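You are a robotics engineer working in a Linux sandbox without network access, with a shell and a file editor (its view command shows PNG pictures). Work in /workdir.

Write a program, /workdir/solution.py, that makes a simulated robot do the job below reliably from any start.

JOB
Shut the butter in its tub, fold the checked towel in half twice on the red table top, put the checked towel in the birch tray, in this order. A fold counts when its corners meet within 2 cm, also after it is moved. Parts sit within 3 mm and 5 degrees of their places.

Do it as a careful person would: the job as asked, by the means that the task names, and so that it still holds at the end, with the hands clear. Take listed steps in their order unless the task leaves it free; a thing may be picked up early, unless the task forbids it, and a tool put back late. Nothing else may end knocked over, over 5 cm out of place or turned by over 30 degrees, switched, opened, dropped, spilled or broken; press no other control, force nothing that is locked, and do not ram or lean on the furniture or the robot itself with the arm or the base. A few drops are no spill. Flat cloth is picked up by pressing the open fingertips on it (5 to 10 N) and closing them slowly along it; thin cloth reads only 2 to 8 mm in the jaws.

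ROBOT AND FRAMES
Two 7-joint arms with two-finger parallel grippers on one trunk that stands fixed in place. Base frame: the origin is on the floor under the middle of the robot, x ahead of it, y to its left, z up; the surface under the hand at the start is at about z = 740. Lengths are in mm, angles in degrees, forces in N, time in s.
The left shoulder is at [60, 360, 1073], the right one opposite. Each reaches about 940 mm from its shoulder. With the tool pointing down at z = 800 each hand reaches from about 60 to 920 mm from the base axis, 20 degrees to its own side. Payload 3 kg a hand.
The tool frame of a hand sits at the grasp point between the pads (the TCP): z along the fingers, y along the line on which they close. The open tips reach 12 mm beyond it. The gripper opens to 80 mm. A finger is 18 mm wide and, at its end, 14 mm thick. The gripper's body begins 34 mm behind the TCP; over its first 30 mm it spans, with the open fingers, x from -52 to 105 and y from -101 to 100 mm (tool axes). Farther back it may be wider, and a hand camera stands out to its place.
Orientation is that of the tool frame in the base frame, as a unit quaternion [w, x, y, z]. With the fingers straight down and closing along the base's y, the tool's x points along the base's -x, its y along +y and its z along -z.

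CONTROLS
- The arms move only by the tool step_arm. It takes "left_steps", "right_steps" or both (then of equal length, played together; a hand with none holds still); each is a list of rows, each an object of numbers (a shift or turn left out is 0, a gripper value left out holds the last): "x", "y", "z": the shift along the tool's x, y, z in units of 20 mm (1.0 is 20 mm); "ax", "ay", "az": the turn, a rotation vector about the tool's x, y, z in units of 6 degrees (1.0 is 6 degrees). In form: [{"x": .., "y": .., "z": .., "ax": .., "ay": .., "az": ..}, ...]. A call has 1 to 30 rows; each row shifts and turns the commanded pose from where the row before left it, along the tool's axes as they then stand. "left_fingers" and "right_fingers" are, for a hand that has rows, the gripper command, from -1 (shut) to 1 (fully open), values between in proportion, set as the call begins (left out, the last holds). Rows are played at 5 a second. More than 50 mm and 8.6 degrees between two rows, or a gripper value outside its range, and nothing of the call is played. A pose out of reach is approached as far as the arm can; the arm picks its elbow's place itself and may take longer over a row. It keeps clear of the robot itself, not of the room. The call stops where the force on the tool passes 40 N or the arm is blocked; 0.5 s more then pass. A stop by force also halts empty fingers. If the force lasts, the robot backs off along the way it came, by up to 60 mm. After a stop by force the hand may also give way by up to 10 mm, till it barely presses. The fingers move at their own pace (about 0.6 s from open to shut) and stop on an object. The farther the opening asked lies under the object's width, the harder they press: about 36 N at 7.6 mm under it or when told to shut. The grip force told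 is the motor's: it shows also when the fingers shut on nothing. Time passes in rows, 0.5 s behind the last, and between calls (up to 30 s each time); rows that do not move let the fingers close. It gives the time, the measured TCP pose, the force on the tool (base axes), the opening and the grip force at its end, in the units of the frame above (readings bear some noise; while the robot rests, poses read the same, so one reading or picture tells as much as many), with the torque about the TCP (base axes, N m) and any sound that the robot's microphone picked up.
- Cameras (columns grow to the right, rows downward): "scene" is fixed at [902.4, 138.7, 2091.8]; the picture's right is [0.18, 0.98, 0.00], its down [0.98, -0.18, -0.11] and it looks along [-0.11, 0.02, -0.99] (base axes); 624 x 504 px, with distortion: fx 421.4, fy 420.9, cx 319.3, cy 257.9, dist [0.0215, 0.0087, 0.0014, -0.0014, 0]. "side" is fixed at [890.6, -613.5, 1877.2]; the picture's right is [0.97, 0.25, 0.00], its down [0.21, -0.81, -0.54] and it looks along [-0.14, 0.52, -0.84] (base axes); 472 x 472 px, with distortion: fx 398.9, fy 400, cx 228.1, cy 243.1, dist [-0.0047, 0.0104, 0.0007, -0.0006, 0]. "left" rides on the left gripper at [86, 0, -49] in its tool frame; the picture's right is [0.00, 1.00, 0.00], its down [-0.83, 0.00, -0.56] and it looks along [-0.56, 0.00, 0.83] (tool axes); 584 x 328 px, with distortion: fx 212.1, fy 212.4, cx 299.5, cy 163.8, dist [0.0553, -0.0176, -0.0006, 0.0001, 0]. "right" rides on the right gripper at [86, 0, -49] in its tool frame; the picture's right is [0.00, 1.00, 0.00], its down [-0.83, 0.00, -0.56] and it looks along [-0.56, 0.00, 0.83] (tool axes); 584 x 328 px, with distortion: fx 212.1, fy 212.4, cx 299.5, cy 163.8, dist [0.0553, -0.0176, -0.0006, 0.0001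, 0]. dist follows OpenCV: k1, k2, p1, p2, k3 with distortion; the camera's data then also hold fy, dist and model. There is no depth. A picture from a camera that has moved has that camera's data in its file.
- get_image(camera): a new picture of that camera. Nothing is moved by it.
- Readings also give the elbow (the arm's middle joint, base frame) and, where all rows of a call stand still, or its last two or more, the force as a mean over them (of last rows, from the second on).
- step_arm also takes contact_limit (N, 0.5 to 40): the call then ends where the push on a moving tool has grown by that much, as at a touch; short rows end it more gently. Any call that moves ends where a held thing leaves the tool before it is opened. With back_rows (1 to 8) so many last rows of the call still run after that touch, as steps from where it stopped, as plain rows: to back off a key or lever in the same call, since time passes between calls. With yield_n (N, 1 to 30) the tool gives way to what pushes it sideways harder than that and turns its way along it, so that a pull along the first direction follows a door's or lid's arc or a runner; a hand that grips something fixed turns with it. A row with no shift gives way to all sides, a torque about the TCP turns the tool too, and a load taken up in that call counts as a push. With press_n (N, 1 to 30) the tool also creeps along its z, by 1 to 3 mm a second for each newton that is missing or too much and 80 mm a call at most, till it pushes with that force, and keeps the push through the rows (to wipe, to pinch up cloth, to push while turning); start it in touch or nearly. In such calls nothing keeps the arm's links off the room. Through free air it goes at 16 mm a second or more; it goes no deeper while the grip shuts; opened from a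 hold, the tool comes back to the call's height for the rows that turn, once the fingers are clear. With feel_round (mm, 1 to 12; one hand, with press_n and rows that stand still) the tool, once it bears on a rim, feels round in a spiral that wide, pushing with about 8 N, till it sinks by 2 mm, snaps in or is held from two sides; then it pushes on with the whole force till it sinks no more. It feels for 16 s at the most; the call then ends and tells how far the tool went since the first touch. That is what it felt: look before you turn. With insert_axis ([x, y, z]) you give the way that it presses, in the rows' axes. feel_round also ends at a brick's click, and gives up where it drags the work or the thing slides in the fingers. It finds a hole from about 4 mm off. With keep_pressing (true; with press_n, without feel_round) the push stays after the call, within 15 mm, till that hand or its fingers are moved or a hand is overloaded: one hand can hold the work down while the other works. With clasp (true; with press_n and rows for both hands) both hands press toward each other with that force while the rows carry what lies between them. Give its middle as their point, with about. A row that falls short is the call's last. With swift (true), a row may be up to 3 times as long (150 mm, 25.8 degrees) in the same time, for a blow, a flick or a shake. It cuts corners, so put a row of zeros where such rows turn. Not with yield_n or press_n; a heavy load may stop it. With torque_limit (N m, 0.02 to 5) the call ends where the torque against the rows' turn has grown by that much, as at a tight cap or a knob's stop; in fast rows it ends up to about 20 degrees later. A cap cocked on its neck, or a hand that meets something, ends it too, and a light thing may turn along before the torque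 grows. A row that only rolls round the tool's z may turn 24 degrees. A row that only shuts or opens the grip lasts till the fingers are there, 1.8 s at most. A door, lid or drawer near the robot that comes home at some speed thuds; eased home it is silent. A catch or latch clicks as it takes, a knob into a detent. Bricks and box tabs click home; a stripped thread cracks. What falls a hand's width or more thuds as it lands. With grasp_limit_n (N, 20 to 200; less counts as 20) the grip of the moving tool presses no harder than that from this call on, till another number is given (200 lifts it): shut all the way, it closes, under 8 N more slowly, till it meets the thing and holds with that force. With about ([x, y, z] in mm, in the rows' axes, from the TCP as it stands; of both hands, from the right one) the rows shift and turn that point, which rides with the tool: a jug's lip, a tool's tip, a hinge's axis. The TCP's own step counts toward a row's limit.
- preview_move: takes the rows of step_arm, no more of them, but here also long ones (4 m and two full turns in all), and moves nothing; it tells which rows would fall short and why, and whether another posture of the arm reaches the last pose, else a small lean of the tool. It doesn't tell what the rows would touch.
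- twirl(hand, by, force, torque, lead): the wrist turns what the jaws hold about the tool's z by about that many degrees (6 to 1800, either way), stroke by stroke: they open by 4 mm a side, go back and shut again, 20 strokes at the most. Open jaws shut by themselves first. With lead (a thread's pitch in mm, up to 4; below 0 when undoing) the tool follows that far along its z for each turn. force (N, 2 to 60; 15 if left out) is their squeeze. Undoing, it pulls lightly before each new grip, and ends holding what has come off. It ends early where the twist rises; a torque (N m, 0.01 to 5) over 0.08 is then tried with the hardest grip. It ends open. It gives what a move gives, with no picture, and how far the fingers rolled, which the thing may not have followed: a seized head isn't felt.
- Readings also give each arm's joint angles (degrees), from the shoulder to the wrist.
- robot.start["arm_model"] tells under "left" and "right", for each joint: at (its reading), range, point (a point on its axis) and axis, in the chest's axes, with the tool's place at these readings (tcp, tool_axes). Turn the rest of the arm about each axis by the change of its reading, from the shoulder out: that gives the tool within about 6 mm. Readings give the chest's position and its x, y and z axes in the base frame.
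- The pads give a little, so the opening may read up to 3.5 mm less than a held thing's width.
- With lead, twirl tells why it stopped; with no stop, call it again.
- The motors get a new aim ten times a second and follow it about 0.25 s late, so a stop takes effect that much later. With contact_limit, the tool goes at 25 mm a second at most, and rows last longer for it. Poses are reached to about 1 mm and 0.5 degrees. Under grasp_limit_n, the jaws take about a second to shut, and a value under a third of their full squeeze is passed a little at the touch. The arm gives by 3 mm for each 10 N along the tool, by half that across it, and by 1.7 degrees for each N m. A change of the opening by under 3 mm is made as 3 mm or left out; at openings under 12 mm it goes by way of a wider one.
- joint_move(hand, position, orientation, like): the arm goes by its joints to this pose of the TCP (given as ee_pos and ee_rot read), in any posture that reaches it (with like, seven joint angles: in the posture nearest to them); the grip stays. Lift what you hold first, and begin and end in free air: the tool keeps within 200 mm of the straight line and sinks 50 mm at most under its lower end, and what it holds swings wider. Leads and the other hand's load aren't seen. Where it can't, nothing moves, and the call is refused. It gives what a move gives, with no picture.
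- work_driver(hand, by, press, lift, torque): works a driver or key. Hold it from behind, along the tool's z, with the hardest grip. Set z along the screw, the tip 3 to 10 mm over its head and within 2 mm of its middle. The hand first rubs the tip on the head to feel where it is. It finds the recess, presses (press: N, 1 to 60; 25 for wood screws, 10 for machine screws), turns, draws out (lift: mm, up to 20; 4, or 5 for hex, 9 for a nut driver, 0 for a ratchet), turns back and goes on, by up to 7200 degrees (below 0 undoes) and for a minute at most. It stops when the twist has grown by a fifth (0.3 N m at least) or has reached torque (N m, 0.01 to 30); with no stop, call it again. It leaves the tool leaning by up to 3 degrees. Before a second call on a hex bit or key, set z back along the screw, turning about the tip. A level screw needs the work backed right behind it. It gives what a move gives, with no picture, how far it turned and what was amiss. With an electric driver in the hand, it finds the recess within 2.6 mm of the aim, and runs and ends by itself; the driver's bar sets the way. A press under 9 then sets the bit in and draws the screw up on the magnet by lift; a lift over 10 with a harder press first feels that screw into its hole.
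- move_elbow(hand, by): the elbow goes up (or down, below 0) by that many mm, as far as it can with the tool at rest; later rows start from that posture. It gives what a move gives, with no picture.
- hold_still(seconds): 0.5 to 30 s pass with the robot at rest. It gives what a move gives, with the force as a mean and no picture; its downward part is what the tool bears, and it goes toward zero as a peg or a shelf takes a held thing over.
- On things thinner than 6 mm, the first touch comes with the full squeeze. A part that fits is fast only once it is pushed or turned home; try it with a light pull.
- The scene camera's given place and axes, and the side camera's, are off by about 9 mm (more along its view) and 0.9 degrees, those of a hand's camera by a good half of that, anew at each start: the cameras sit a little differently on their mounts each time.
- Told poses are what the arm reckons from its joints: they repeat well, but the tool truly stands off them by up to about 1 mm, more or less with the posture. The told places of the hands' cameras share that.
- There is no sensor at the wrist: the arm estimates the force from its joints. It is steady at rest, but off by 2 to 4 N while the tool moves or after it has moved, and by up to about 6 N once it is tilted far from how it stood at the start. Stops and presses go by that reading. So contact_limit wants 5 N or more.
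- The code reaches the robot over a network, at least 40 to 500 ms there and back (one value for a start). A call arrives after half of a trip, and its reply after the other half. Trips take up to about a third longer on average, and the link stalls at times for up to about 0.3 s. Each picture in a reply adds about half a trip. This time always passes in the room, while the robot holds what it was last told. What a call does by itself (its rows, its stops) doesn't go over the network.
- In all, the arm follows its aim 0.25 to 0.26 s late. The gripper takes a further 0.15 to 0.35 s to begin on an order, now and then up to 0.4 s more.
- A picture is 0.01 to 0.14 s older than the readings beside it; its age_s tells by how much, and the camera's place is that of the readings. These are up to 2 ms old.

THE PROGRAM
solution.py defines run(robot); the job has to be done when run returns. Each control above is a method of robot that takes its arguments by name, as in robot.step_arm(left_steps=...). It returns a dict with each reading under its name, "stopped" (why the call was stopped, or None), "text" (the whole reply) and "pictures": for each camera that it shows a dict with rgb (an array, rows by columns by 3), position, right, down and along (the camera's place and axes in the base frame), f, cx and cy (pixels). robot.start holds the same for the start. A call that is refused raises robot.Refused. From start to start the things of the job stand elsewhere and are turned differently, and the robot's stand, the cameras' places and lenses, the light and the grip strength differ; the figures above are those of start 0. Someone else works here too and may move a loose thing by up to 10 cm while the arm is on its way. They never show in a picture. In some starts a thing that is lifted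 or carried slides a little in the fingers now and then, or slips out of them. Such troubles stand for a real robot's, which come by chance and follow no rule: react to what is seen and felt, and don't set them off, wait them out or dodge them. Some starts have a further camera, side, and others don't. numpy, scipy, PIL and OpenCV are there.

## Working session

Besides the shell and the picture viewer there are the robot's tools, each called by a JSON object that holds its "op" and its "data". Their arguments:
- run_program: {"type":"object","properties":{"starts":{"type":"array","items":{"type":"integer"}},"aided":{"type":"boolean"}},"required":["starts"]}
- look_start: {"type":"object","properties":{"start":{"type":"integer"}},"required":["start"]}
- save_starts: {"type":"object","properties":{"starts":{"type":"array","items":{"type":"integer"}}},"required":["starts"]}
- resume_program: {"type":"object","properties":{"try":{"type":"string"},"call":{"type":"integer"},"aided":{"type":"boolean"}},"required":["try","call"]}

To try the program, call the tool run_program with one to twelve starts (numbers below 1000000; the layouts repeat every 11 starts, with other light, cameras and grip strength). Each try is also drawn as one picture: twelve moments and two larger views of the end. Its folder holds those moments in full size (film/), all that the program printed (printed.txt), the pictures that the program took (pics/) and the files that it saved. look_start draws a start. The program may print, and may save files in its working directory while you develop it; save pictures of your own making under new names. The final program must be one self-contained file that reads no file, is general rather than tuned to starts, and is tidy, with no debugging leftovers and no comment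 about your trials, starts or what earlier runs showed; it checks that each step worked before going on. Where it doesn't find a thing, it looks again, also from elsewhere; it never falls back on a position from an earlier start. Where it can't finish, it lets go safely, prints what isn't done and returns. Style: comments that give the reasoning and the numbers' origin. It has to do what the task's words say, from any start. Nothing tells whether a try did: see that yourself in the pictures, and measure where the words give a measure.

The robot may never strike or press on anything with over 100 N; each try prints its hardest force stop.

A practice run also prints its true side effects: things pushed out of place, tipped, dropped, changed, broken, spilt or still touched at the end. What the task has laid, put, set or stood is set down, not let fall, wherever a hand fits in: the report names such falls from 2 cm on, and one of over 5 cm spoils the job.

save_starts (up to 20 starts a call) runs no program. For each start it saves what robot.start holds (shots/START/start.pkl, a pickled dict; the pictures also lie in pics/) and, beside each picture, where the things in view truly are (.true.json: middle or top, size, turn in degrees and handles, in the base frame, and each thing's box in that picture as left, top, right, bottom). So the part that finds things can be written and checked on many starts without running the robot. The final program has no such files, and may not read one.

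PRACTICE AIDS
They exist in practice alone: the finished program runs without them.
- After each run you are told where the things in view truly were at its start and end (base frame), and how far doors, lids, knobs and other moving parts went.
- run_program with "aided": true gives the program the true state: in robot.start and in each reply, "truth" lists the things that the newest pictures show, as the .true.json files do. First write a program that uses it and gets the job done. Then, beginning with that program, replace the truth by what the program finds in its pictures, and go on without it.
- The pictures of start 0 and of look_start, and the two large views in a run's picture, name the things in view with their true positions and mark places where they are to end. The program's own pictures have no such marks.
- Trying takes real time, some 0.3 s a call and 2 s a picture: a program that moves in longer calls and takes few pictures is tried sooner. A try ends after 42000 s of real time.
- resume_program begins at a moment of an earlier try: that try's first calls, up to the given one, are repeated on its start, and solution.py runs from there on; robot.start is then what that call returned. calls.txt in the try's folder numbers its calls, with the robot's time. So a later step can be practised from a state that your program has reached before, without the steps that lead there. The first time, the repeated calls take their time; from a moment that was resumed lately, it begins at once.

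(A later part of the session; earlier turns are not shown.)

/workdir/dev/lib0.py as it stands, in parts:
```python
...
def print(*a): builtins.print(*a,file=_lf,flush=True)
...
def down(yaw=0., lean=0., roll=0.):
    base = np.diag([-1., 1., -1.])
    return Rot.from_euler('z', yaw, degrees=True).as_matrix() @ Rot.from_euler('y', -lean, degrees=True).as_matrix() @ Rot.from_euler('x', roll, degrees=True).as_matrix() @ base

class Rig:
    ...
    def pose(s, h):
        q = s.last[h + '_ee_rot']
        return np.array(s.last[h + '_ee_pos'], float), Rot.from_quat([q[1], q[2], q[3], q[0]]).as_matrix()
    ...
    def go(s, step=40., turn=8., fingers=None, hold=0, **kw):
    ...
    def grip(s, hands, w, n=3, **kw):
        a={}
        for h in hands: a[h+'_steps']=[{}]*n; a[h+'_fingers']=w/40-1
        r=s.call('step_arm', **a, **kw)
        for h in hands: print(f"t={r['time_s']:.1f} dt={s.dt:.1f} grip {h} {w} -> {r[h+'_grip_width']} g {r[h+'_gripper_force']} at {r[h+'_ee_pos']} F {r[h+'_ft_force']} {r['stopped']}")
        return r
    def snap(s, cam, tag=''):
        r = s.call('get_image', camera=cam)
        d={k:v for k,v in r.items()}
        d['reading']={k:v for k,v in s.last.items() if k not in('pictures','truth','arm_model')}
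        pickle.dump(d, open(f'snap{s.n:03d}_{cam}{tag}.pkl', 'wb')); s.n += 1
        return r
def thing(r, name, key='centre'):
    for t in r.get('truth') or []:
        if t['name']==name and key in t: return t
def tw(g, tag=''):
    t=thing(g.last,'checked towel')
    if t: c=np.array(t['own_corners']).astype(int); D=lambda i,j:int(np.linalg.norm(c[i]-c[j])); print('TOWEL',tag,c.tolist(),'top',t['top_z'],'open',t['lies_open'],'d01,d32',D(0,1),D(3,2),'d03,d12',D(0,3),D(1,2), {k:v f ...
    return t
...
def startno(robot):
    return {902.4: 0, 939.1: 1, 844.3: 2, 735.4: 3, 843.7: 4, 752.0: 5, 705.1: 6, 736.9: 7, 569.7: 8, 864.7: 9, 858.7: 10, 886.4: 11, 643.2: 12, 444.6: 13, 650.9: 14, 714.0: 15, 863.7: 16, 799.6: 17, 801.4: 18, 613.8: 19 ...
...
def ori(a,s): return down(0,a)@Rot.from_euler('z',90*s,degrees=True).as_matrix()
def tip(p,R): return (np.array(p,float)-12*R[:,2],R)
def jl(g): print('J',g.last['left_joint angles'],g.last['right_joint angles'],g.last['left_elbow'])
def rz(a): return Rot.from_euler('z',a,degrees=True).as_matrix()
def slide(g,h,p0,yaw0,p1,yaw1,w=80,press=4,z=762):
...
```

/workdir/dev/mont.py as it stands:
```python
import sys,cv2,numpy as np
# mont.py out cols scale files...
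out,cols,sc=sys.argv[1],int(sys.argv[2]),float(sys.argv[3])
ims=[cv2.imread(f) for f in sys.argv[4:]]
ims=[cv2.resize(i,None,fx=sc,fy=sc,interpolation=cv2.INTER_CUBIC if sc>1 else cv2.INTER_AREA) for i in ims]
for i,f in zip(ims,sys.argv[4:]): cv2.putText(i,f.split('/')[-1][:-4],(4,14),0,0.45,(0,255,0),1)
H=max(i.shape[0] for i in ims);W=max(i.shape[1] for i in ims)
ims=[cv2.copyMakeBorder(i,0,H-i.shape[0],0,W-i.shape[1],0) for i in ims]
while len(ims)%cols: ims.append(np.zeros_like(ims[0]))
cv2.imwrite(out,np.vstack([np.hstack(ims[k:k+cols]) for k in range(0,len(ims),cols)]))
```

```bash
cd /workdir; for d in runs/007*; do echo $d; cat $d/log.txt | cut -c1-150; cat $d/calls.txt | tail -3; python3 dev/mont.py dev/m.png 2 0.9 $(ls $d/pics/*_right.png | tail -n 1) $(ls $d/pics/*_scene.png | tail -n 1); done
```

```text
runs/007_start9
t=33.5 dt=8.6 left at [550.  330.  949.7] err [ 0.   0.  -0.3] 0.2 F [1.7, -0.5, 1.0] w 69.2 g 0.0 
TOWEL  [[789, -232, 743], [785, -224, 741], [776, 226, 741], [791, 224, 741]] top 760.0 open 0.51 d01,d32 9 15 d03,d12 456 450 {}
t=37.1 dt=14.3 right at [713.2  -1.9 762.9] err [1.2 0.1 0.9] 0.3 F [0.3, 1.2, -0.9] w 80.0 g 0.0 
t=38.6 dt=11.0 grip right 80 -> 80.0 g 0.7 at [713.1, -1.9, 754.4] F [-0.8, 0.9, 1.8] None
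t=42.5 dt=49.3 right at [715.4  -1.7 754.4] err [0.4 0.3 0. ] 0.4 F [-1.6, 1.4, 5.0] w 80.0 g 0.1 
TOWEL slid [[952, 43, 743], [945, 38, 741], [501, 87, 741], [505, 102, 741]] top 760.0 open 0.5 d01,d32 8 15 d03,d12 450 446 {}
t=44.0 dt=14.1 right at [714.9  -2.6 876.5] err [-0.1 -0.6 -3.5] 0.2 F [-1.6, 0.6, 0.4] w 80.0 g 0.0 
TOWEL up [[952, 43, 743], [945, 38, 741], [500, 87, 741], [505, 101, 741]] top 760.0 open 0.51 d01,d32 8 14 d03,d12 450 447 {}
24 44.0 s step_arm
25 44.1 s get_image
26 44.4 s get_image
```

View /workdir/dev/m.png

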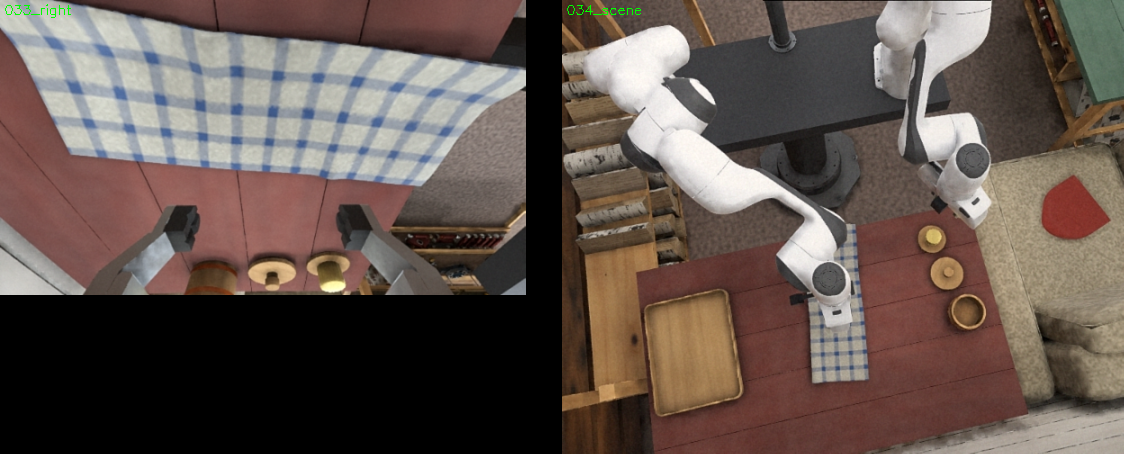

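```bash
cd /workdir; cat >> dev/lib0.py <<'EOF'
def ori2(a,s,roll): return down(0,a,-roll*s)@rz(90*s)
EOF
cat > dev/e7.py <<'EOF'
def fold2(g,two=True,A=70,E=0,roll=12,yy=55):
    t=tw(g); c=np.array(t['own_corners']); ym=c[2:,1].mean()-78; over=515-c[2:,0].mean()
    def both(pts):
        if two: return dict(left=[tip([x,ym+yy,z],ori2(a,1,roll)) for x,z,a in pts],right=[tip([x,ym-yy,z],ori2(a,-1,roll)) for x,z,a in pts])
        return dict(right=[tip([x,ym+yy,z],ori2(a,-1,0)) for x,z,a in pts])
    H=B if two else ['right']
    if two:
        g.go(left=tip([470,ym+170,830],ori2(A,1,roll)),right=tip([470,ym-170,830],ori2(A,-1,roll)),fingers=60);jl(g)
    g.go(**both([(465,790,A),(465,739,A)]),fingers=60);jl(g)
    g.go(**both([(509,739,A)]),step=15);jl(g)
    g.grip(H,0,n=4);tw(g,'gripped')
    g.snap('right')
    g.go(**both([(485,765,A),(400,860,A-15)]),step=20);t=tw(g,'lifted');jl(g)
    g.go(**both([(480,920,25),(560,915,0)]),step=25);t=tw(g,'apex');jl(g)
    g.snap('right');g.snap('left')
    c=np.array(t['own_corners']); far=c[:2,0].mean(); ym=c[:2,1].mean()-78
    depth=over-5
    xe=far-depth-7
    pts=[(560+(xe-560)*np.sin(a),760+155*np.cos(a),E*np.sin(a)) for a in np.linspace(0,np.pi/2,7)[1:]]
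    g.go(**both(pts),step=25);jl(g)
    tw(g,'laid');g.snap('right')
    g.grip(H,70,n=4)
    tw(g,'opened')
    g.go(**both([(xe-10,870,0)]),step=25)
    tw(g,'end');g.snap('left');g.snap('right')
def square(g):
    t=tw(g); c=np.array(t['own_corners'])[:,:2]
    a=c[:2].mean(0); b=c[2:].mean(0); u=(a-b)/np.linalg.norm(a-b); n=np.array([-u[1],u[0]]); ang=np.degrees(np.arctan2(u[1],u[0]))
    p0=b+u*180-n*78
    slide(g,'right',p0,90+ang,[515-30+180,0],90)
def run(robot):
    g=Rig(robot)
    square(g)
    g.go(right=([520,-170,900],down(90)),left=([520,170,900],down(-90)))
    fold2(g)
EOF
cat dev/lib0.py dev/e7.py > solution.py
```

```text
(no output)
```

{"op": "resume_program", "data": {"try": "runs/007_start9", "call": 26, "aided": true}}

```text
start 9: the program ran to its end; ended at 77 s after 20 calls; force stops 0; side effects: none; picture: runs/008_start9/film.png
truly, at the start (base frame, mm): butter tub middle [830.0, 351.0, 770.0], turned -97.0 degrees; fluted butter pat middle [599.0, 314.0, 766.0], turned -98.0 degrees; butter tub lid middle [710.0, 330.0, 759.0], turned -90.0 degrees; checked towel middle [780.0, -5.0, 742.0], its own corners [[631.0, -233.0, 741.0], [929.0, -232.0, 741.0], [933.0, 224.0, 741.0], [625.0, 224.0, 741.0]], 98% lying open; red table top top [820.0, -55.0, 740.0], turned -90.0 degrees; birch tray top [769.0, -420.0, 745.0], turned -89.0 degrees
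truly, at the end (base frame, mm): butter tub middle [830.0, 351.0, 770.0], turned -97.0 degrees; fluted butter pat middle [599.0, 314.0, 766.0], turned -98.0 degrees; butter tub lid middle [710.0, 330.0, 759.0], turned -90.0 degrees; checked towel middle [701.0, -14.0, 744.0], its own corners [[797.0, 61.0, 743.0], [791.0, 55.0, 741.0], [824.0, 46.0, 743.0], [834.0, 54.0, 741.0]], 28% lying open; red table top top [820.0, -55.0, 740.0], turned -90.0 degrees; birch tray top [769.0, -420.0, 745.0], turned -89.0 degrees; round butter board middle [599.0, 314.0, 744.0], turned -98.0 degrees; birch tray middle [769.0, -420.0, 754.0], turned -89.0 degrees
```

```bash
cd /workdir; for d in runs/008*; do echo $d; cat $d/log.txt | cut -c1-150; cat $d/calls.txt | tail -n +27 | tr '\n' ';'; python3 dev/mont.py dev/m.png 3 0.75 $(ls $d/pics/*_right.png $d/pics/*_left.png | sort | tail -n 6); done
```

```text
runs/008_start9
TOWEL  [[952, 43, 743], [945, 38, 741], [500, 87, 741], [505, 101, 741]] top 760.0 open 0.51 d01,d32 8 14 d03,d12 450 447 {}
t=46.2 dt=4.2 right at [671.1  -4.9 762.3] err [-0.8 -0.   0.3] 0.3 F [-1.7, 1.2, -0.8] w 80.0 g 0.0 
t=47.6 dt=5.5 grip right 80 -> 80.0 g 0.0 at [671.1, -5.1, 757.2] F [-0.7, 0.7, 1.8] None
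t=48.7 dt=6.6 right at [664.9   0.  755.7] err [-0.1  0.  -1.5] 0.4 F [-0.5, 0.8, -0.6] w 80.0 g 0.1 
TOWEL slid [[952, 43, 743], [945, 38, 741], [500, 87, 741], [505, 101, 741]] top 760.0 open 0.51 d01,d32 8 14 d03,d12 450 447 {}
t=50.3 dt=5.4 right at [ 6.654e+02 -4.000e-01  8.802e+02] err [ 0.4 -0.4  0.2] 0.3 F [-0.5, 0.1, 0.3] w 80.0 g 0.0 
TOWEL up [[952, 43, 743], [945, 38, 741], [500, 87, 741], [505, 101, 741]] top 760.0 open 0.51 d01,d32 8 14 d03,d12 450 447 {}
t=53.0 dt=9.8 left at [520.1 171.3 900.5] err [0.1 1.3 0.5] 0.2 F [1.8, -0.7, 0.9] w 69.2 g 0.0 
t=53.0 dt=9.8 right at [ 521.5 -169.9  899.4] err [ 1.5  0.1 -0.6] 0.4 F [-0.8, 1.0, -0.7] w 80.0 g 0.0 
TOWEL  [[952, 43, 743], [945, 38, 741], [500, 87, 741], [505, 101, 741]] top 760.0 open 0.51 d01,d32 8 14 d03,d12 450 447 {}
t=56.8 dt=13.8 left at [459.8 186.5 833.8] err [ 0.8 -2.  -0.2] 0.5 F [-0.8, -3.6, 0.9] w 60.4 g 0.1 
t=56.8 dt=13.8 right at [ 459.3 -157.2  834. ] err [ 0.3 -0.7 -0. ] 0.4 F [0.7, 4.0, -3.2] w 60.0 g 0.0 
J [14.2, 14.1, 13.6, 160.9, -163.5, 66.1, 89.7] [16.0, 15.5, 16.5, 158.7, -158.4, 66.1, 87.8] [205.0, 303.0, 1360.0]
t=58.9 dt=8.7 left at [453.2  73.8 742.7] err [-0.8  0.3 -0.3] 0.1 F [-0.4, -3.0, 1.5] w 60.4 g 0.1 
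t=58.9 dt=8.7 right at [453.2 -41.7 742.6] err [-0.8 -0.2 -0.4] 0.3 F [-0.5, 3.2, -1.7] w 60.0 g 0.0 
J [23.8, 38.5, 18.7, 144.4, -151.3, 76.9, 84.3] [25.6, 40.0, 20.3, 140.7, -148.0, 76.1, 81.9] [285.0, 231.9, 1272.0]
t=60.2 dt=4.9 left at [498.   73.2 742.8] err [ 0.  -0.3 -0.2] 0.1 F [-0.2, -4.4, 1.6] w 60.4 g 0.1 
t=60.2 dt=4.9 right at [497.6 -41.6 743.2] err [-0.4 -0.1  0.2] 0.3 F [-1.3, 4.4, -2.2] w 60.0 g 0.1 
J [21.9, 39.5, 16.3, 138.7, -154.9, 71.8, 83.1] [23.7, 40.9, 18.0, 135.4, -151.5, 71.1, 80.6] [294.0, 241.0, 1267.2]
t=62.5 dt=21.5 grip left 0 -> 3.2 g 22.4 at [497.7, 72.6, 746.8] F [-4.4, -5.4, 9.4] None
t=62.5 dt=21.5 grip right 0 -> 4.0 g 22.5 at [496.8, -41.7, 745.8] F [-4.9, 4.2, 3.8] None
TOWEL gripped [[951, 43, 743], [944, 38, 741], [498, 86, 746], [501, 98, 747]] top 758.0 open 0.51 d01,d32 8 12 d03,d12 453 448 {}
t=65.2 dt=27.5 left at [391.7  73.9 863.1] err [ 1.3  0.4 -3.6] 0.4 F [-1.3, -5.0, -0.7] w 2.8 g 22.6 
t=65.2 dt=27.5 right at [392.5 -41.4 864.5] err [ 2.1  0.1 -2.2] 0.5 F [0.4, 5.5, -3.1] w 2.8 g 22.3 
TOWEL lifted [[797, 60, 743], [792, 55, 741], [392, 87, 863], [395, 99, 862]] top 875.0 open 0.46 d01,d32 7 12 d03,d12 421 419 {}
J [19.6, 5.0, 26.4, 155.5, -136.1, 40.8, 79.5] [20.5, 8.0, 28.6, 151.7, -131.3, 41.8, 76.0] [143.0, 291.0, 1381.1]
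t=68.2 dt=32.5 left at [559.8  72.7 927.5] err [-0.2 -0.8  0.8] 0.1 F [0.1, -2.3, 2.2] w 2.8 g 22.0 
t=68.2 dt=32.5 right at [560.4 -42.  927.3] err [ 0.4 -0.5  0.6] 0.3 F [-0.4, 4.9, -1.7] w 2.8 g 22.2 
TOWEL apex [[797, 60, 743], [792, 55, 741], [559, 86, 928], [561, 98, 924]] top 944.0 open 0.31 d01,d32 7 12 d03,d12 299 300 {}
J [-8.2, 17.1, 36.6, 125.5, 1.1, 35.2, -64.0] [-13.6, 22.4, 45.1, 122.2, -8.2, 35.9, -55.2] [220.9, 333.1, 1356.1]
t=72.4 dt=50.3 left at [779.1  36.8 772. ] err [-0.9 -0.2  0.3] 0.2 F [3.3, -5.7, 1.5] w 2.8 g 22.1 
t=72.4 dt=50.3 right at [780.3 -78.  772.2] err [ 0.3 -0.   0.5] 0.4 F [-0.2, 5.1, 0.8] w 2.8 g 22.3 
J [8.9, 69.2, 22.9, 58.3, -12.7, 51.1, -65.5] [1.3, 67.1, 28.3, 65.2, -19.0, 49.0, -65.4] [374.0, 278.0, 1113.9]
TOWEL laid [[797, 60, 742], [791, 55, 741], [779, 50, 773], [780, 62, 768]] top 788.0 open 0.25 d01,d32 7 13 d03,d12 31 34 {}
t=74.9 dt=21.2 grip left 70 -> 69.6 g 0.0 at [779.9, 37.8, 771.6] F [4.6, -1.6, 1.3] None
t=74.9 dt=21.2 grip right 70 -> 69.6 g 0.1 at [780.0, -78.9, 771.9] F [1.9, 1.3, 0.7] None
TOWEL opened [[797, 61, 743], [791, 55, 741], [809, 43, 771], [812, 48, 778]] top 778.0 open 0.27 d01,d32 8 9 d03,d12 40 36 {}
t=76.7 dt=11.9 left at [769.9  36.7 881.6] err [-0.1 -0.3 -0.1] 0.1 F [3.1, -1.8, 0.3] w 69.6 g 0.1 
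t=76.7 dt=11.9 right at [770.1 -77.8 882.1] err [0.1 0.2 0.4] 0.1 F [-1.7, 1.8, 0.5] w 69.6 g 0.0 
TOWEL end [[797, 61, 743], [791, 55, 741], [824, 46, 743], [834, 54, 741]] top 759.0 open 0.28 d01,d32 8 12 d03,d12 37 34 {}
27 46.2 s step_arm;28 47.6 s step_arm;29 48.7 s step_arm;30 50.3 s step_arm;31 53.0 s step_arm;32 56.8 s step_arm;33 58.9 s step_arm;34 60.2 s step_arm;35 62.5 s step_arm;36 62.6 s get_image;37 65.2 s step_arm;38 68.2 s step_arm;39 68.4 s get_image;40 68.6 s get_image;41 72.4 s step_arm;42 72.5 s get_image;43 74.9 s step_arm;44 76.7 s step_arm;45 76.9 s get_image;46 77.1 s get_image;
```

View /workdir/dev/m.png

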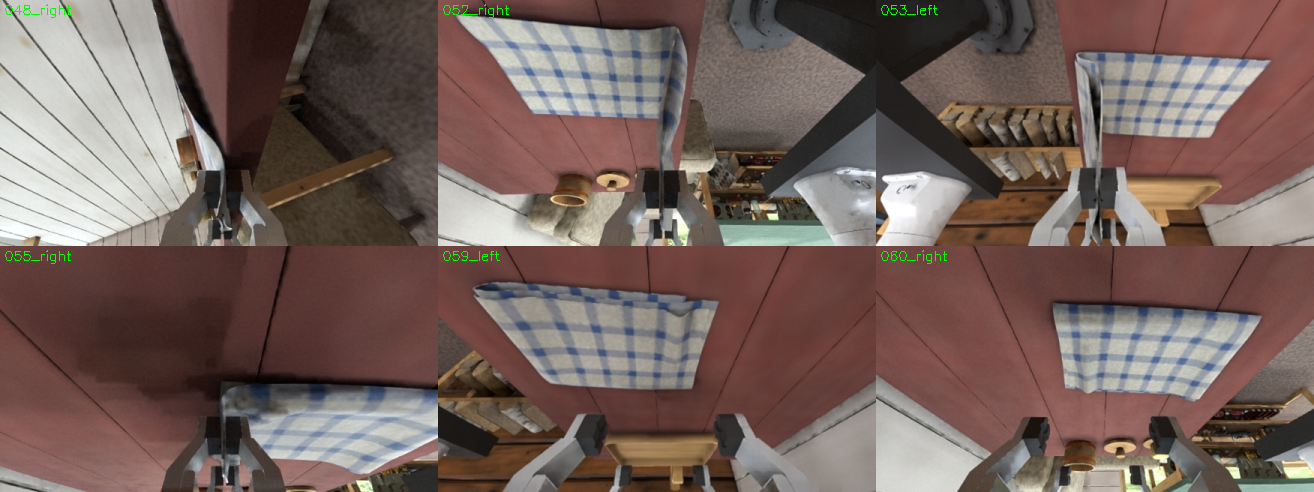

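```bash
cd /workdir; cat > dev/e8.py <<'EOF'
def run(robot):
    g=Rig(robot)
    g.go(left=([550,330,950],down(-60)))
    t=tw(g); print(t['corners'])
    slide(g,'right',[680,-22],90,[680-102,-22],90,press=7)
    g.snap('right')
    tray=thing(g.last,'birch tray','top'); 
    ym=-22;A=70
    def one(pts): return dict(right=[tip([x,ym,z],ori(a,-1)) for x,z,a in pts])
    g.go(**one([(460,800,A),(460,740,A)]),fingers=70);jl(g)
    g.go(**one([(509,740,A)]),step=15);jl(g)
    g.snap('right')
    g.grip(['right'],0,n=4);tw(g,'gripped')
    g.go(**one([(500,770,A),(530,870,60),(600,990,45)]),step=20);tw(g,'lifted')
    g.snap('right')
    xc,ym=769,-420
    g.go(**one([(xc+85,990,45)]),step=30);tw(g,'over')
    g.snap('right')
    g.go(**one([(xc+85,950,45),(xc+50,920,45)]),step=15);tw(g,'touch')
    g.go(**one([(xc-60,790,25),(xc-88,762,20)]),step=20);tw(g,'laid');jl(g)
    g.snap('right')
    g.grip(['right'],50,n=4);tw(g,'opened')
    g.go(**one([(xc-105,790,20),(xc-105,880,0)]),step=20);tw(g,'end')
    g.snap('right');g.snap('scene')
EOF
cat dev/lib0.py dev/e8.py > solution.py
```

```text
(no output)
```

{"op": "resume_program", "data": {"try": "runs/008_start9", "call": 46, "aided": true}}

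```text
start 9: the program ran to its end; ended at 114 s after 21 calls; force stops 0; side effects: none; picture: runs/009_start9/film.png
truly, at the start (base frame, mm): butter tub middle [830.0, 351.0, 770.0], turned -97.0 degrees; fluted butter pat middle [599.0, 314.0, 766.0], turned -98.0 degrees; butter tub lid middle [710.0, 330.0, 759.0], turned -90.0 degrees; checked towel middle [780.0, -5.0, 742.0], its own corners [[631.0, -233.0, 741.0], [929.0, -232.0, 741.0], [933.0, 224.0, 741.0], [625.0, 224.0, 741.0]], 98% lying open; red table top top [820.0, -55.0, 740.0], turned -90.0 degrees; birch tray top [769.0, -420.0, 745.0], turned -89.0 degrees
truly, at the end (base frame, mm): butter tub middle [830.0, 351.0, 770.0], turned -97.0 degrees; fluted butter pat middle [599.0, 314.0, 766.0], turned -98.0 degrees; butter tub lid middle [710.0, 330.0, 759.0], turned -90.0 degrees; checked towel middle [756.0, -424.0, 762.0], its own corners [[805.0, -365.0, 748.0], [801.0, -365.0, 746.0], [858.0, -356.0, 748.0], [855.0, -360.0, 746.0]], 22% lying open; red table top top [820.0, -55.0, 740.0], turned -90.0 degrees; birch tray top [769.0, -420.0, 745.0], turned -89.0 degrees; birch tray middle [769.0, -420.0, 754.0], turned -89.0 degrees; round butter board middle [599.0, 314.0, 744.0], turned -98.0 degrees
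```

```bash
cd /workdir; for d in runs/009*; do echo $d; cat $d/log.txt | cut -c1-150; python3 dev/mont.py dev/m.png 3 0.75 $(ls $d/pics/*_right.png | sort | tail -n 6); done
```

```text
runs/009_start9
t=80.1 dt=4.3 left at [549.9 330.8 950.3] err [-0.1  0.8  0.3] 0.1 F [2.2, -0.2, -0.8] w 69.6 g 0.0 
TOWEL  [[797, 61, 743], [791, 55, 741], [824, 46, 743], [834, 54, 741]] top 759.0 open 0.28 d01,d32 8 12 d03,d12 37 34 {}
[[596.0, 71.0, 757.0], [580.0, -86.0, 743.0], [823.0, -103.0, 741.0], [834.0, 54.0, 741.0]]
t=82.0 dt=4.2 right at [679.9 -21.8 762.6] err [-0.1  0.2  0.6] 0.4 F [-0.4, 1.1, -0.8] w 79.6 g 0.0 
t=83.4 dt=6.5 grip right 80 -> 79.6 g 0.0 at [680.7, -21.8, 755.9] F [-1.5, 0.6, 7.3] None
t=85.5 dt=11.3 right at [579.5 -22.1 756. ] err [ 1.5 -0.1  0.1] 0.3 F [3.3, 2.3, 6.3] w 79.6 g 0.0 
TOWEL slid [[696, 61, 743], [691, 56, 741], [724, 47, 743], [733, 55, 741]] top 759.0 open 0.29 d01,d32 7 12 d03,d12 37 34 {}
t=87.0 dt=5.8 right at [575.8 -23.4 875.5] err [-2.2 -1.4 -4.5] 0.1 F [0.0, 1.0, 0.0] w 79.6 g 0.2 
TOWEL up [[696, 62, 743], [691, 56, 741], [724, 48, 743], [733, 55, 741]] top 759.0 open 0.29 d01,d32 8 11 d03,d12 37 34 {}
t=90.1 dt=4.2 right at [448.4 -20.9 744.5] err [-0.3  1.1  0.4] 0.2 F [-1.0, 3.3, -2.2] w 69.6 g 0.1 
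J [-16.0, 0.7, 19.5, 137.5, -0.4, 42.1, -56.3] [51.4, 39.1, 4.0, 133.4, -122.9, 67.9, 81.9] [146.0, 355.9, 1388.0]
t=91.5 dt=2.1 right at [497.6 -22.5 743.8] err [-0.1 -0.5 -0.3] 0.1 F [-1.0, 1.7, -3.1] w 69.6 g 0.0 
J [-16.0, 0.7, 19.5, 137.5, -0.4, 42.1, -56.3] [48.1, 40.9, 1.6, 128.3, -127.0, 63.9, 80.2] [146.0, 355.9, 1388.0]
t=93.8 dt=8.7 grip right 0 -> 5.2 g 22.1 at [498.6, -22.0, 747.0] F [-1.7, 1.0, 4.4] None
TOWEL gripped [[696, 62, 743], [691, 56, 741], [725, 48, 743], [733, 55, 741]] top 757.0 open 0.29 d01,d32 8 10 d03,d12 37 34 {}
t=97.7 dt=24.0 right at [592.8 -20.4 994.4] err [ 1.3  1.6 -4.1] 0.5 F [-0.8, 2.7, -1.4] w 4.8 g 21.7 
TOWEL lifted [[615, 45, 797], [601, 25, 795], [642, 45, 773], [638, 38, 762]] top 1010.0 open 0.09 d01,d32 24 13 d03,d12 42 50 {}
t=102.6 dt=28.9 right at [ 845.  -419.6  997.4] err [-0.5  0.4 -1.1] 0.4 F [0.7, 2.7, -2.2] w 4.8 g 22.2 
TOWEL over [[857, -362, 798], [848, -381, 797], [881, -360, 774], [881, -368, 763]] top 1013.0 open 0.09 d01,d32 21 13 d03,d12 42 45 {}
t=105.7 dt=16.1 right at [ 810.6 -421.5  928.3] err [ 0.1 -1.5 -0.2] 0.2 F [-1.1, 2.8, -2.1] w 4.8 g 22.1 
TOWEL touch [[830, -379, 747], [825, -381, 746], [877, -359, 748], [877, -365, 746]] top 944.0 open 0.12 d01,d32 5 6 d03,d12 49 56 {}
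t=108.6 dt=19.0 right at [ 677.5 -419.2  774.5] err [0.6 0.8 1.2] 0.5 F [-0.5, 2.3, 0.9] w 4.8 g 22.0 
TOWEL laid [[805, -365, 748], [802, -366, 746], [858, -356, 748], [855, -360, 746]] top 795.0 open 0.22 d01,d32 3 5 d03,d12 50 56 {}
J [-16.0, 0.7, 19.5, 137.5, -0.4, 42.1, -56.3] [-25.5, 40.2, 13.7, 118.3, -48.6, 4.0, -58.5] [146.0, 355.9, 1388.0]
t=111.1 dt=10.7 grip right 50 -> 50.0 g 0.1 at [677.2, -419.3, 773.3] F [1.3, 3.6, -2.2] None
TOWEL opened [[805, -365, 748], [801, -365, 746], [858, -356, 748], [855, -360, 746]] top 795.0 open 0.22 d01,d32 4 5 d03,d12 50 57 {}
t=113.2 dt=5.0 right at [ 663.2 -420.   892.3] err [-0.8  0.   0.3] 0.3 F [-0.9, 2.2, -0.3] w 50.0 g 0.1 
TOWEL end [[805, -365, 748], [801, -365, 746], [858, -356, 748], [855, -360, 746]] top 795.0 open 0.22 d01,d32 4 5 d03,d12 50 57 {}
```

View /workdir/dev/m.png

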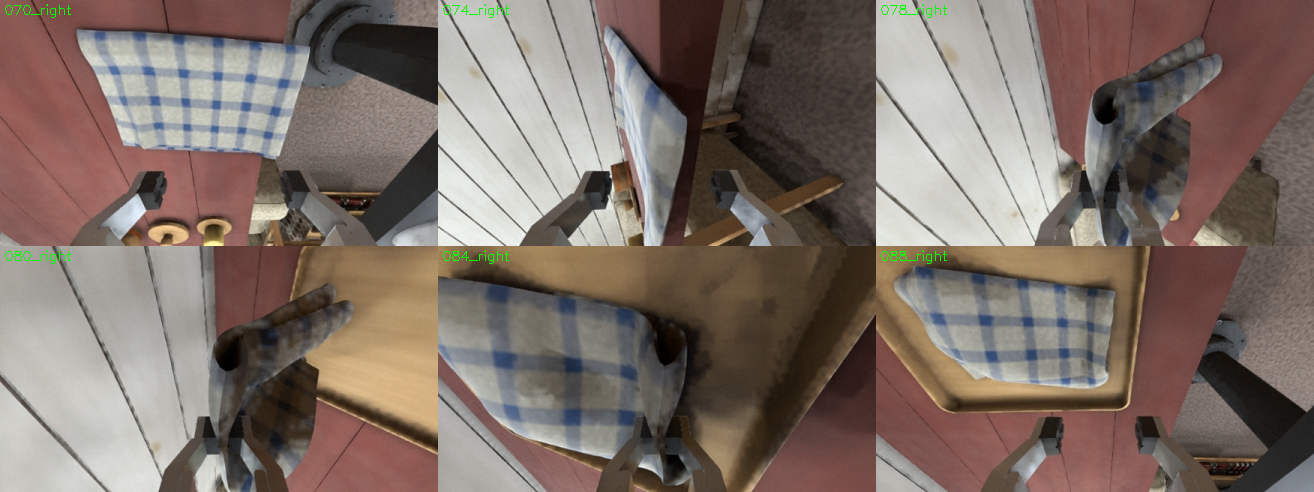

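```bash
cd /workdir; cat > dev/e9.py <<'EOF'
EDGE=515.;TZ=740.
def unit(v): return v/np.linalg.norm(v)
def ang(v): return np.degrees(np.arctan2(v[1],v[0]))
def perp(v): return np.array([-v[1],v[0]])
def P3(p,z): return np.array([p[0],p[1],z])
def oc(g): return np.array(thing(g.last,'checked towel')['own_corners'])[:,:2]
def push(g,h,p0,y0,p1,y1,press=8):
    g.go(**{h:[(P3(p0,840),down(y0)),P3(p0,762)]},fingers=80)
    g.grip([h],80,n=4,press_n=press)
    zz=g.pose(h)[0][2]
    g.go(**{h:(P3(p1,zz),down(y1))},step=18,turn=7,press_n=press)
    g.go(**{h:P3(p1,830)})
    tw(g,'slid')
def fold(g,L,ym,yy,roll,far0,far_t,zt,ends,V):
    A=70
    def both(pts,ym,phi=0.):
        o={}
        for h,s in (('left',1),('right',-1)):
            o[h]=[]
            for x,z,a,f in pts:
                Rz=rz(phi*f); yc=ym[0]+(ym[1]-ym[0])*f
                o[h].append(tip(np.array([x,yc,z])+Rz@np.array([0,s*yy,0]),Rz@ori2(a,s,roll)))
        return o
    wide=max(yy,170)
    g.go(left=tip([465,ym+wide,820],ori2(A,1,roll)),right=tip([465,ym-wide,820],ori2(A,-1,roll)),fingers=76)
    Y=(ym,ym); xg=EDGE-8
    g.go(**both([(460,790,A,0),(460,zt,A,0)],Y))
    g.go(**both([(xg,zt,A,0)],Y),step=20)
    g.grip(B,0,n=3);tw(g,'gripped')
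    depth=L-(far0-xg); S=L-depth; print('depth',depth)
    xc=far_t-L/2; H=L/2-depth
    hz=0.62*H; a=100.
    ex=np.sqrt(hz**2+2*a*hz)-a*np.arccosh(1+hz/a)
    xd=far_t-S+ex
    g.go(**both([(xg-15,zt+18,A-5,0),(xd,TZ+hz,45,0),((xd+xc)/2,TZ+0.9*H,20,0),(xc,TZ+H,0,0)],Y),step=25);tw(g,'apex')
    fl,fr=ends(g); mid=(fl+fr)/2; phi=ang(fl-fr)-90; print('far',fl,fr,phi)
    Y=(ym,mid[1]-np.radians(phi)*depth); far=mid[0]; hl=zt-TZ+V['h']; E=V['E']
    x1=far+5-depth-hl
    g.go(**both([(xc+(x1-xc)*.5,TZ+(H+hl)/2,E,.8),(min(x1,far-depth-V['corr']-6),TZ+hl+3,E,1),(far-depth-V['corr'],TZ+hl,E,1)],Y,phi),step=18)
    tw(g,'laid')
    g.grip(B,70,n=3)
    g.go(**both([(far-depth+5,TZ+45,E,1),(far-depth-10,TZ+130,0,1)],Y,phi),step=25)
    tw(g,'folded')
def run(robot):
    g=Rig(robot)
    V={10:dict(h=12,E=-8,corr=8,end='crease',A=10),5:dict(h=12,E=-8,corr=8,end='open',A=10),
       4:dict(h=10,E=0,corr=10,end='crease',A=22),9:dict(h=10,E=0,corr=10,end='open',A=22),
       15:dict(h=12,E=-8,corr=12,end='open',A=22),16:dict(h=12,E=-8,corr=12,end='crease',A=0)}[startno(robot)]
    print('VARIANT',V)
    tray=thing(robot.start,'birch tray','top')
    c=oc(g); OV=32
    n=unit(c[3]-c[0]); u=-perp(n); m=(c[0]+c[3])/2; m1=np.array([EDGE-OV,m[1]])
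    L,R=m+u*50+n*150,m+u*50-n*150
    g.go(left=[(P3(L,850),ori(0,1)),P3(L,762)], right=[(P3(R,850),ori(0,-1)),P3(R,762)],fingers=10)
    g.grip(B,10,n=4,press_n=8); z=g.pose('left')[0][2]
    L,R=m1+[50,150],m1+[50,-150]
    g.go(left=P3(L,z), right=P3(R,z),step=18,press_n=8)
    g.go(left=P3(L,800), right=P3(R,800)); tw(g,'drawn')
    c=oc(g)
    fold(g,315,(c[0,1]+c[3,1])/2,197,0,c[1:3,0].mean(),750,742,lambda g:(oc(g)[2],oc(g)[1]),V)
    g.snap('left')
    g.go(left=([560,300,930],down(-90)))
    for k in range(3):
        c=oc(g); a=c[:2].mean(0); b=c[2:].mean(0); u=unit(a-b); p0=(a+b)/2-perp(u)*78
        p1=np.array([EDGE-OV+227.5,0])
        if abs(ang(u))<2 and abs(p0[0]-p1[0])<4: break
        push(g,'right',p0,90+ang(u),p1,90)
    g.snap('right')
    g.go(right=([520,-170,900],down(90)),left=([520,170,900],down(-90)))
    c=oc(g); b=c[2:].mean(0)
    def ends(g):
        c=oc(g); return c[:2].mean(0), c[:2].mean(0)-158*perp(unit(c[:2].mean(0)-np.array([560,b[1]])))
    fold(g,455,b[1]-78,55,12,c[:2,0].mean(),785,743,ends,V)
    g.snap('right')
    g.go(left=([560,300,930],down(-90)))
    def rect(g):
        q=np.array(thing(g.last,'checked towel')['corners'])[:,:2]; ce=q.mean(0)
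        u=q[1]-q[0]-q[2]+q[3]; e1=(q[1]-q[0]+q[2]-q[3])/2; e2=(q[2]-q[1]+q[3]-q[0])/2
        u=e1 if np.linalg.norm(e1)>np.linalg.norm(e2) else e2
        l=np.linalg.norm(u); u=unit(u)*np.sign(u[0]); print('rect',ce,ang(u),l); return ce,u,l
    ce,u,l=rect(g)
    if V['end']=='open':
        push(g,'right',ce,90+ang(u),[680,-30],-90)
        g.go(right=([660,-30,850],down(0)))
    for k in range(2):
        ce,u,l=rect(g); p1=np.array([EDGE-OV+l/2,ce[1]])
        if abs(ang(u))<3 and abs(ce[0]-p1[0])<4: break
        push(g,'right',ce,90+ang(u),p1,90)
    ce,u,l=rect(g)
    ym=ce[1];A=70
    def one(pts): return dict(right=[tip([x,ym,z],ori(a,-1)) for x,z,a in pts])
    g.go(**one([(460,800,A),(460,745,A)]),fingers=76)
    g.go(**one([(507,745,A)]),step=20)
    g.grip(['right'],0,n=3);tw(g,'gripped')
    S=ce[0]+l/2-507
    g.go(**one([(510,775,45),(540,830,10),(620,TZ+S-50,0),(660,TZ+S+45,0)]),step=20);tw(g,'lifted')
    g.snap('right')
    tc=np.array(tray['top'][:2]); ta=tray['yaw']+90; tu=np.array([np.cos(np.radians(ta)),np.sin(np.radians(ta))])
    def one(pts): return dict(right=[tip(P3(tc+tu*x,745+z),rz(ta)@ori(a,-1)) for x,z,a in pts])
    xe=l/2-S; x0=min(l/2-20,850-tc[0])
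    g.go(**one([(x0,S+40,8)]),step=30);tw(g,'over')
    g.go(**one([(x0,S+4,8),(x0-35,S-12,8)]),step=12);tw(g,'touch')
    g.go(**one([(xe+35,60,V['A']),(xe+14,22,V['A']),(xe+6,17,V['A'])]),step=18);tw(g,'laid')
    g.snap('right')
    g.grip(['right'],56,n=3);tw(g,'opened')
    g.go(**one([(xe-10,50,V['A']),(xe+10,140,0)]),step=20);tw(g,'end');rect(g);print(tc,ta)
    g.snap('right');g.snap('scene')
EOF
cat dev/lib0.py dev/e9.py > solution.py; python3 -c "import ast;ast.parse(open('/workdir/solution.py').read())"
```

```text
(no output)
```

{"op": "run_program", "data": {"starts": [10,5,4,9,15,16], "aided": true}}

```text
start 10: the program ran to its end; ended at 106 s after 55 calls; force stops 0; side effects: none; picture: runs/010_start10/film.png
truly, at the start (base frame, mm): butter tub middle [851.0, 370.0, 770.0], turned -109.0 degrees; fluted butter pat middle [590.0, 354.0, 766.0], turned -101.0 degrees; butter tub lid middle [724.0, 372.0, 759.0], turned -87.0 degrees; checked towel middle [780.0, -5.0, 742.0], its own corners [[631.0, -233.0, 741.0], [929.0, -232.0, 741.0], [933.0, 224.0, 741.0], [625.0, 224.0, 741.0]], 98% lying open; red table top top [820.0, -55.0, 740.0], turned -90.0 degrees; birch tray top [769.0, -416.0, 745.0], turned -88.0 degrees; round butter board middle [590.0, 354.0, 744.0], turned -101.0 degrees; birch tray middle [769.0, -416.0, 754.0], turned -88.0 degrees
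truly, at the end (base frame, mm): butter tub middle [851.0, 370.0, 770.0], turned -109.0 degrees; fluted butter pat middle [590.0, 354.0, 766.0], turned -101.0 degrees; butter tub lid middle [724.0, 372.0, 759.0], turned -87.0 degrees; checked towel middle [746.0, -421.0, 752.0], its own corners [[844.0, -333.0, 748.0], [832.0, -329.0, 746.0], [870.0, -364.0, 746.0], [850.0, -354.0, 748.0]], 26% lying open; red table top top [820.0, -55.0, 740.0], turned -90.0 degrees; birch tray top [769.0, -416.0, 745.0], turned -88.0 degrees; birch tray middle [769.0, -416.0, 754.0], turned -88.0 degrees; round butter board middle [590.0, 354.0, 744.0], turned -101.0 degrees

start 5: the program ran to its end; ended at 128 s after 64 calls; force stops 0; side effects: none; picture: runs/010_start5/film.png
truly, at the start (base frame, mm): butter tub middle [843.0, 362.0, 770.0], turned -118.0 degrees; fluted butter pat middle [591.0, 373.0, 766.0], turned -88.0 degrees; butter tub lid middle [710.0, 330.0, 759.0], turned -90.0 degrees; checked towel middle [780.0, -5.0, 742.0], its own corners [[631.0, -233.0, 741.0], [929.0, -232.0, 741.0], [933.0, 224.0, 741.0], [625.0, 224.0, 741.0]], 98% lying open; red table top top [820.0, -55.0, 740.0], turned -90.0 degrees; birch tray top [699.0, -407.0, 745.0], turned -93.0 degrees; round butter board middle [591.0, 373.0, 744.0], turned -88.0 degrees; birch tray middle [699.0, -407.0, 754.0], turned -93.0 degrees
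truly, at the end (base frame, mm): butter tub middle [843.0, 362.0, 770.0], turned -118.0 degrees; fluted butter pat middle [591.0, 373.0, 766.0], turned -88.0 degrees; butter tub lid middle [710.0, 330.0, 759.0], turned -90.0 degrees; checked towel middle [688.0, -385.0, 753.0], its own corners [[589.0, -461.0, 746.0], [581.0, -416.0, 746.0], [599.0, -471.0, 747.0], [595.0, -465.0, 750.0]], 26% lying open; red table top top [820.0, -55.0, 740.0], turned -90.0 degrees; birch tray top [699.0, -407.0, 745.0], turned -93.0 degrees; birch tray middle [699.0, -407.0, 754.0], turned -93.0 degrees; round butter board middle [591.0, 373.0, 744.0], turned -88.0 degrees

start 4: the program ran to its end; ended at 111 s after 55 calls; force stops 0; side effects: none; picture: runs/010_start4/film.png
truly, at the start (base frame, mm): butter tub middle [853.0, 336.0, 770.0], turned -69.0 degrees; fluted butter pat middle [583.0, 374.0, 766.0], turned -94.0 degrees; butter tub lid middle [711.0, 365.0, 759.0], turned -83.0 degrees; checked towel middle [780.0, -5.0, 742.0], its own corners [[631.0, -233.0, 741.0], [929.0, -232.0, 741.0], [933.0, 224.0, 741.0], [625.0, 224.0, 741.0]], 98% lying open; red table top top [820.0, -55.0, 740.0], turned -90.0 degrees; birch tray top [728.0, -390.0, 745.0], turned -76.0 degrees; round butter board middle [583.0, 374.0, 744.0], turned -94.0 degrees; birch tray middle [728.0, -390.0, 754.0], turned -76.0 degrees
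truly, at the end (base frame, mm): butter tub middle [853.0, 336.0, 770.0], turned -69.0 degrees; fluted butter pat middle [583.0, 374.0, 766.0], turned -94.0 degrees; butter tub lid middle [711.0, 365.0, 759.0], turned -83.0 degrees; checked towel middle [713.0, -397.0, 757.0], its own corners [[809.0, -322.0, 747.0], [802.0, -324.0, 746.0], [765.0, -293.0, 748.0], [762.0, -298.0, 746.0]], 24% lying open; red table top top [820.0, -55.0, 740.0], turned -90.0 degrees; birch tray top [728.0, -390.0, 745.0], turned -76.0 degrees; birch tray middle [728.0, -390.0, 754.0], turned -76.0 degrees; round butter board middle [583.0, 374.0, 744.0], turned -94.0 degrees

start 9: the program ran to its end; ended at 118 s after 66 calls; force stops 0; side effects: none; picture: runs/010_start9/film.png
truly, at the start (base frame, mm): butter tub middle [830.0, 351.0, 770.0], turned -97.0 degrees; fluted butter pat middle [599.0, 314.0, 766.0], turned -98.0 degrees; butter tub lid middle [710.0, 330.0, 759.0], turned -90.0 degrees; checked towel middle [780.0, -5.0, 742.0], its own corners [[631.0, -233.0, 741.0], [929.0, -232.0, 741.0], [933.0, 224.0, 741.0], [625.0, 224.0, 741.0]], 98% lying open; red table top top [820.0, -55.0, 740.0], turned -90.0 degrees; birch tray top [769.0, -420.0, 745.0], turned -89.0 degrees
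truly, at the end (base frame, mm): butter tub middle [830.0, 351.0, 770.0], turned -97.0 degrees; fluted butter pat middle [599.0, 314.0, 766.0], turned -98.0 degrees; butter tub lid middle [710.0, 330.0, 759.0], turned -90.0 degrees; checked towel middle [679.0, -32.0, 744.0], its own corners [[564.0, -103.0, 742.0], [565.0, -107.0, 741.0], [571.0, -100.0, 745.0], [569.0, -98.0, 744.0]], 27% lying open; red table top top [820.0, -55.0, 740.0], turned -90.0 degrees; birch tray top [769.0, -420.0, 745.0], turned -89.0 degrees; round butter board middle [599.0, 314.0, 744.0], turned -98.0 degrees

start 15: the program ran to its end; ended at 134 s after 60 calls; force stops 0; side effects: none; picture: runs/010_start15/film.png
truly, at the start (base frame, mm): butter tub middle [853.0, 336.0, 770.0], turned -69.0 degrees; fluted butter pat middle [583.0, 374.0, 766.0], turned -94.0 degrees; butter tub lid middle [711.0, 365.0, 759.0], turned -83.0 degrees; checked towel middle [780.0, -5.0, 742.0], its own corners [[631.0, -233.0, 741.0], [929.0, -232.0, 741.0], [933.0, 224.0, 741.0], [625.0, 224.0, 741.0]], 98% lying open; red table top top [820.0, -55.0, 740.0], turned -90.0 degrees; birch tray top [728.0, -390.0, 745.0], turned -76.0 degrees; round butter board middle [583.0, 374.0, 744.0], turned -94.0 degrees; birch tray middle [728.0, -390.0, 754.0], turned -76.0 degrees
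truly, at the end (base frame, mm): butter tub middle [853.0, 336.0, 770.0], turned -69.0 degrees; fluted butter pat middle [583.0, 374.0, 766.0], turned -94.0 degrees; butter tub lid middle [711.0, 365.0, 759.0], turned -83.0 degrees; checked towel middle [709.0, -396.0, 753.0], its own corners [[625.0, -486.0, 747.0], [598.0, -473.0, 746.0], [647.0, -488.0, 755.0], [644.0, -482.0, 755.0]], 26% lying open; red table top top [820.0, -55.0, 740.0], turned -90.0 degrees; birch tray top [728.0, -390.0, 745.0], turned -76.0 degrees; birch tray middle [728.0, -390.0, 754.0], turned -76.0 degrees; round butter board middle [583.0, 374.0, 744.0], turned -94.0 degrees

start 16: the program ran to its end; ended at 105 s after 55 calls; force stops 0; side effects: none; picture: runs/010_start16/film.png
truly, at the start (base frame, mm): butter tub middle [843.0, 362.0, 770.0], turned -118.0 degrees; fluted butter pat middle [591.0, 373.0, 766.0], turned -88.0 degrees; butter tub lid middle [710.0, 330.0, 759.0], turned -90.0 degrees; checked towel middle [780.0, -5.0, 742.0], its own corners [[631.0, -233.0, 741.0], [929.0, -232.0, 741.0], [933.0, 224.0, 741.0], [625.0, 224.0, 741.0]], 98% lying open; red table top top [820.0, -55.0, 740.0], turned -90.0 degrees; birch tray top [699.0, -407.0, 745.0], turned -93.0 degrees; round butter board middle [591.0, 373.0, 744.0], turned -88.0 degrees; birch tray middle [699.0, -407.0, 754.0], turned -93.0 degrees
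truly, at the end (base frame, mm): butter tub middle [843.0, 362.0, 770.0], turned -118.0 degrees; fluted butter pat middle [591.0, 373.0, 766.0], turned -88.0 degrees; butter tub lid middle [710.0, 330.0, 759.0], turned -90.0 degrees; checked towel middle [691.0, -404.0, 754.0], its own corners [[810.0, -344.0, 746.0], [778.0, -344.0, 746.0], [788.0, -311.0, 746.0], [801.0, -327.0, 747.0]], 26% lying open; red table top top [820.0, -55.0, 740.0], turned -90.0 degrees; birch tray top [699.0, -407.0, 745.0], turned -93.0 degrees; birch tray middle [699.0, -407.0, 754.0], turned -93.0 degrees; round butter board middle [591.0, 373.0, 744.0], turned -88.0 degrees
```

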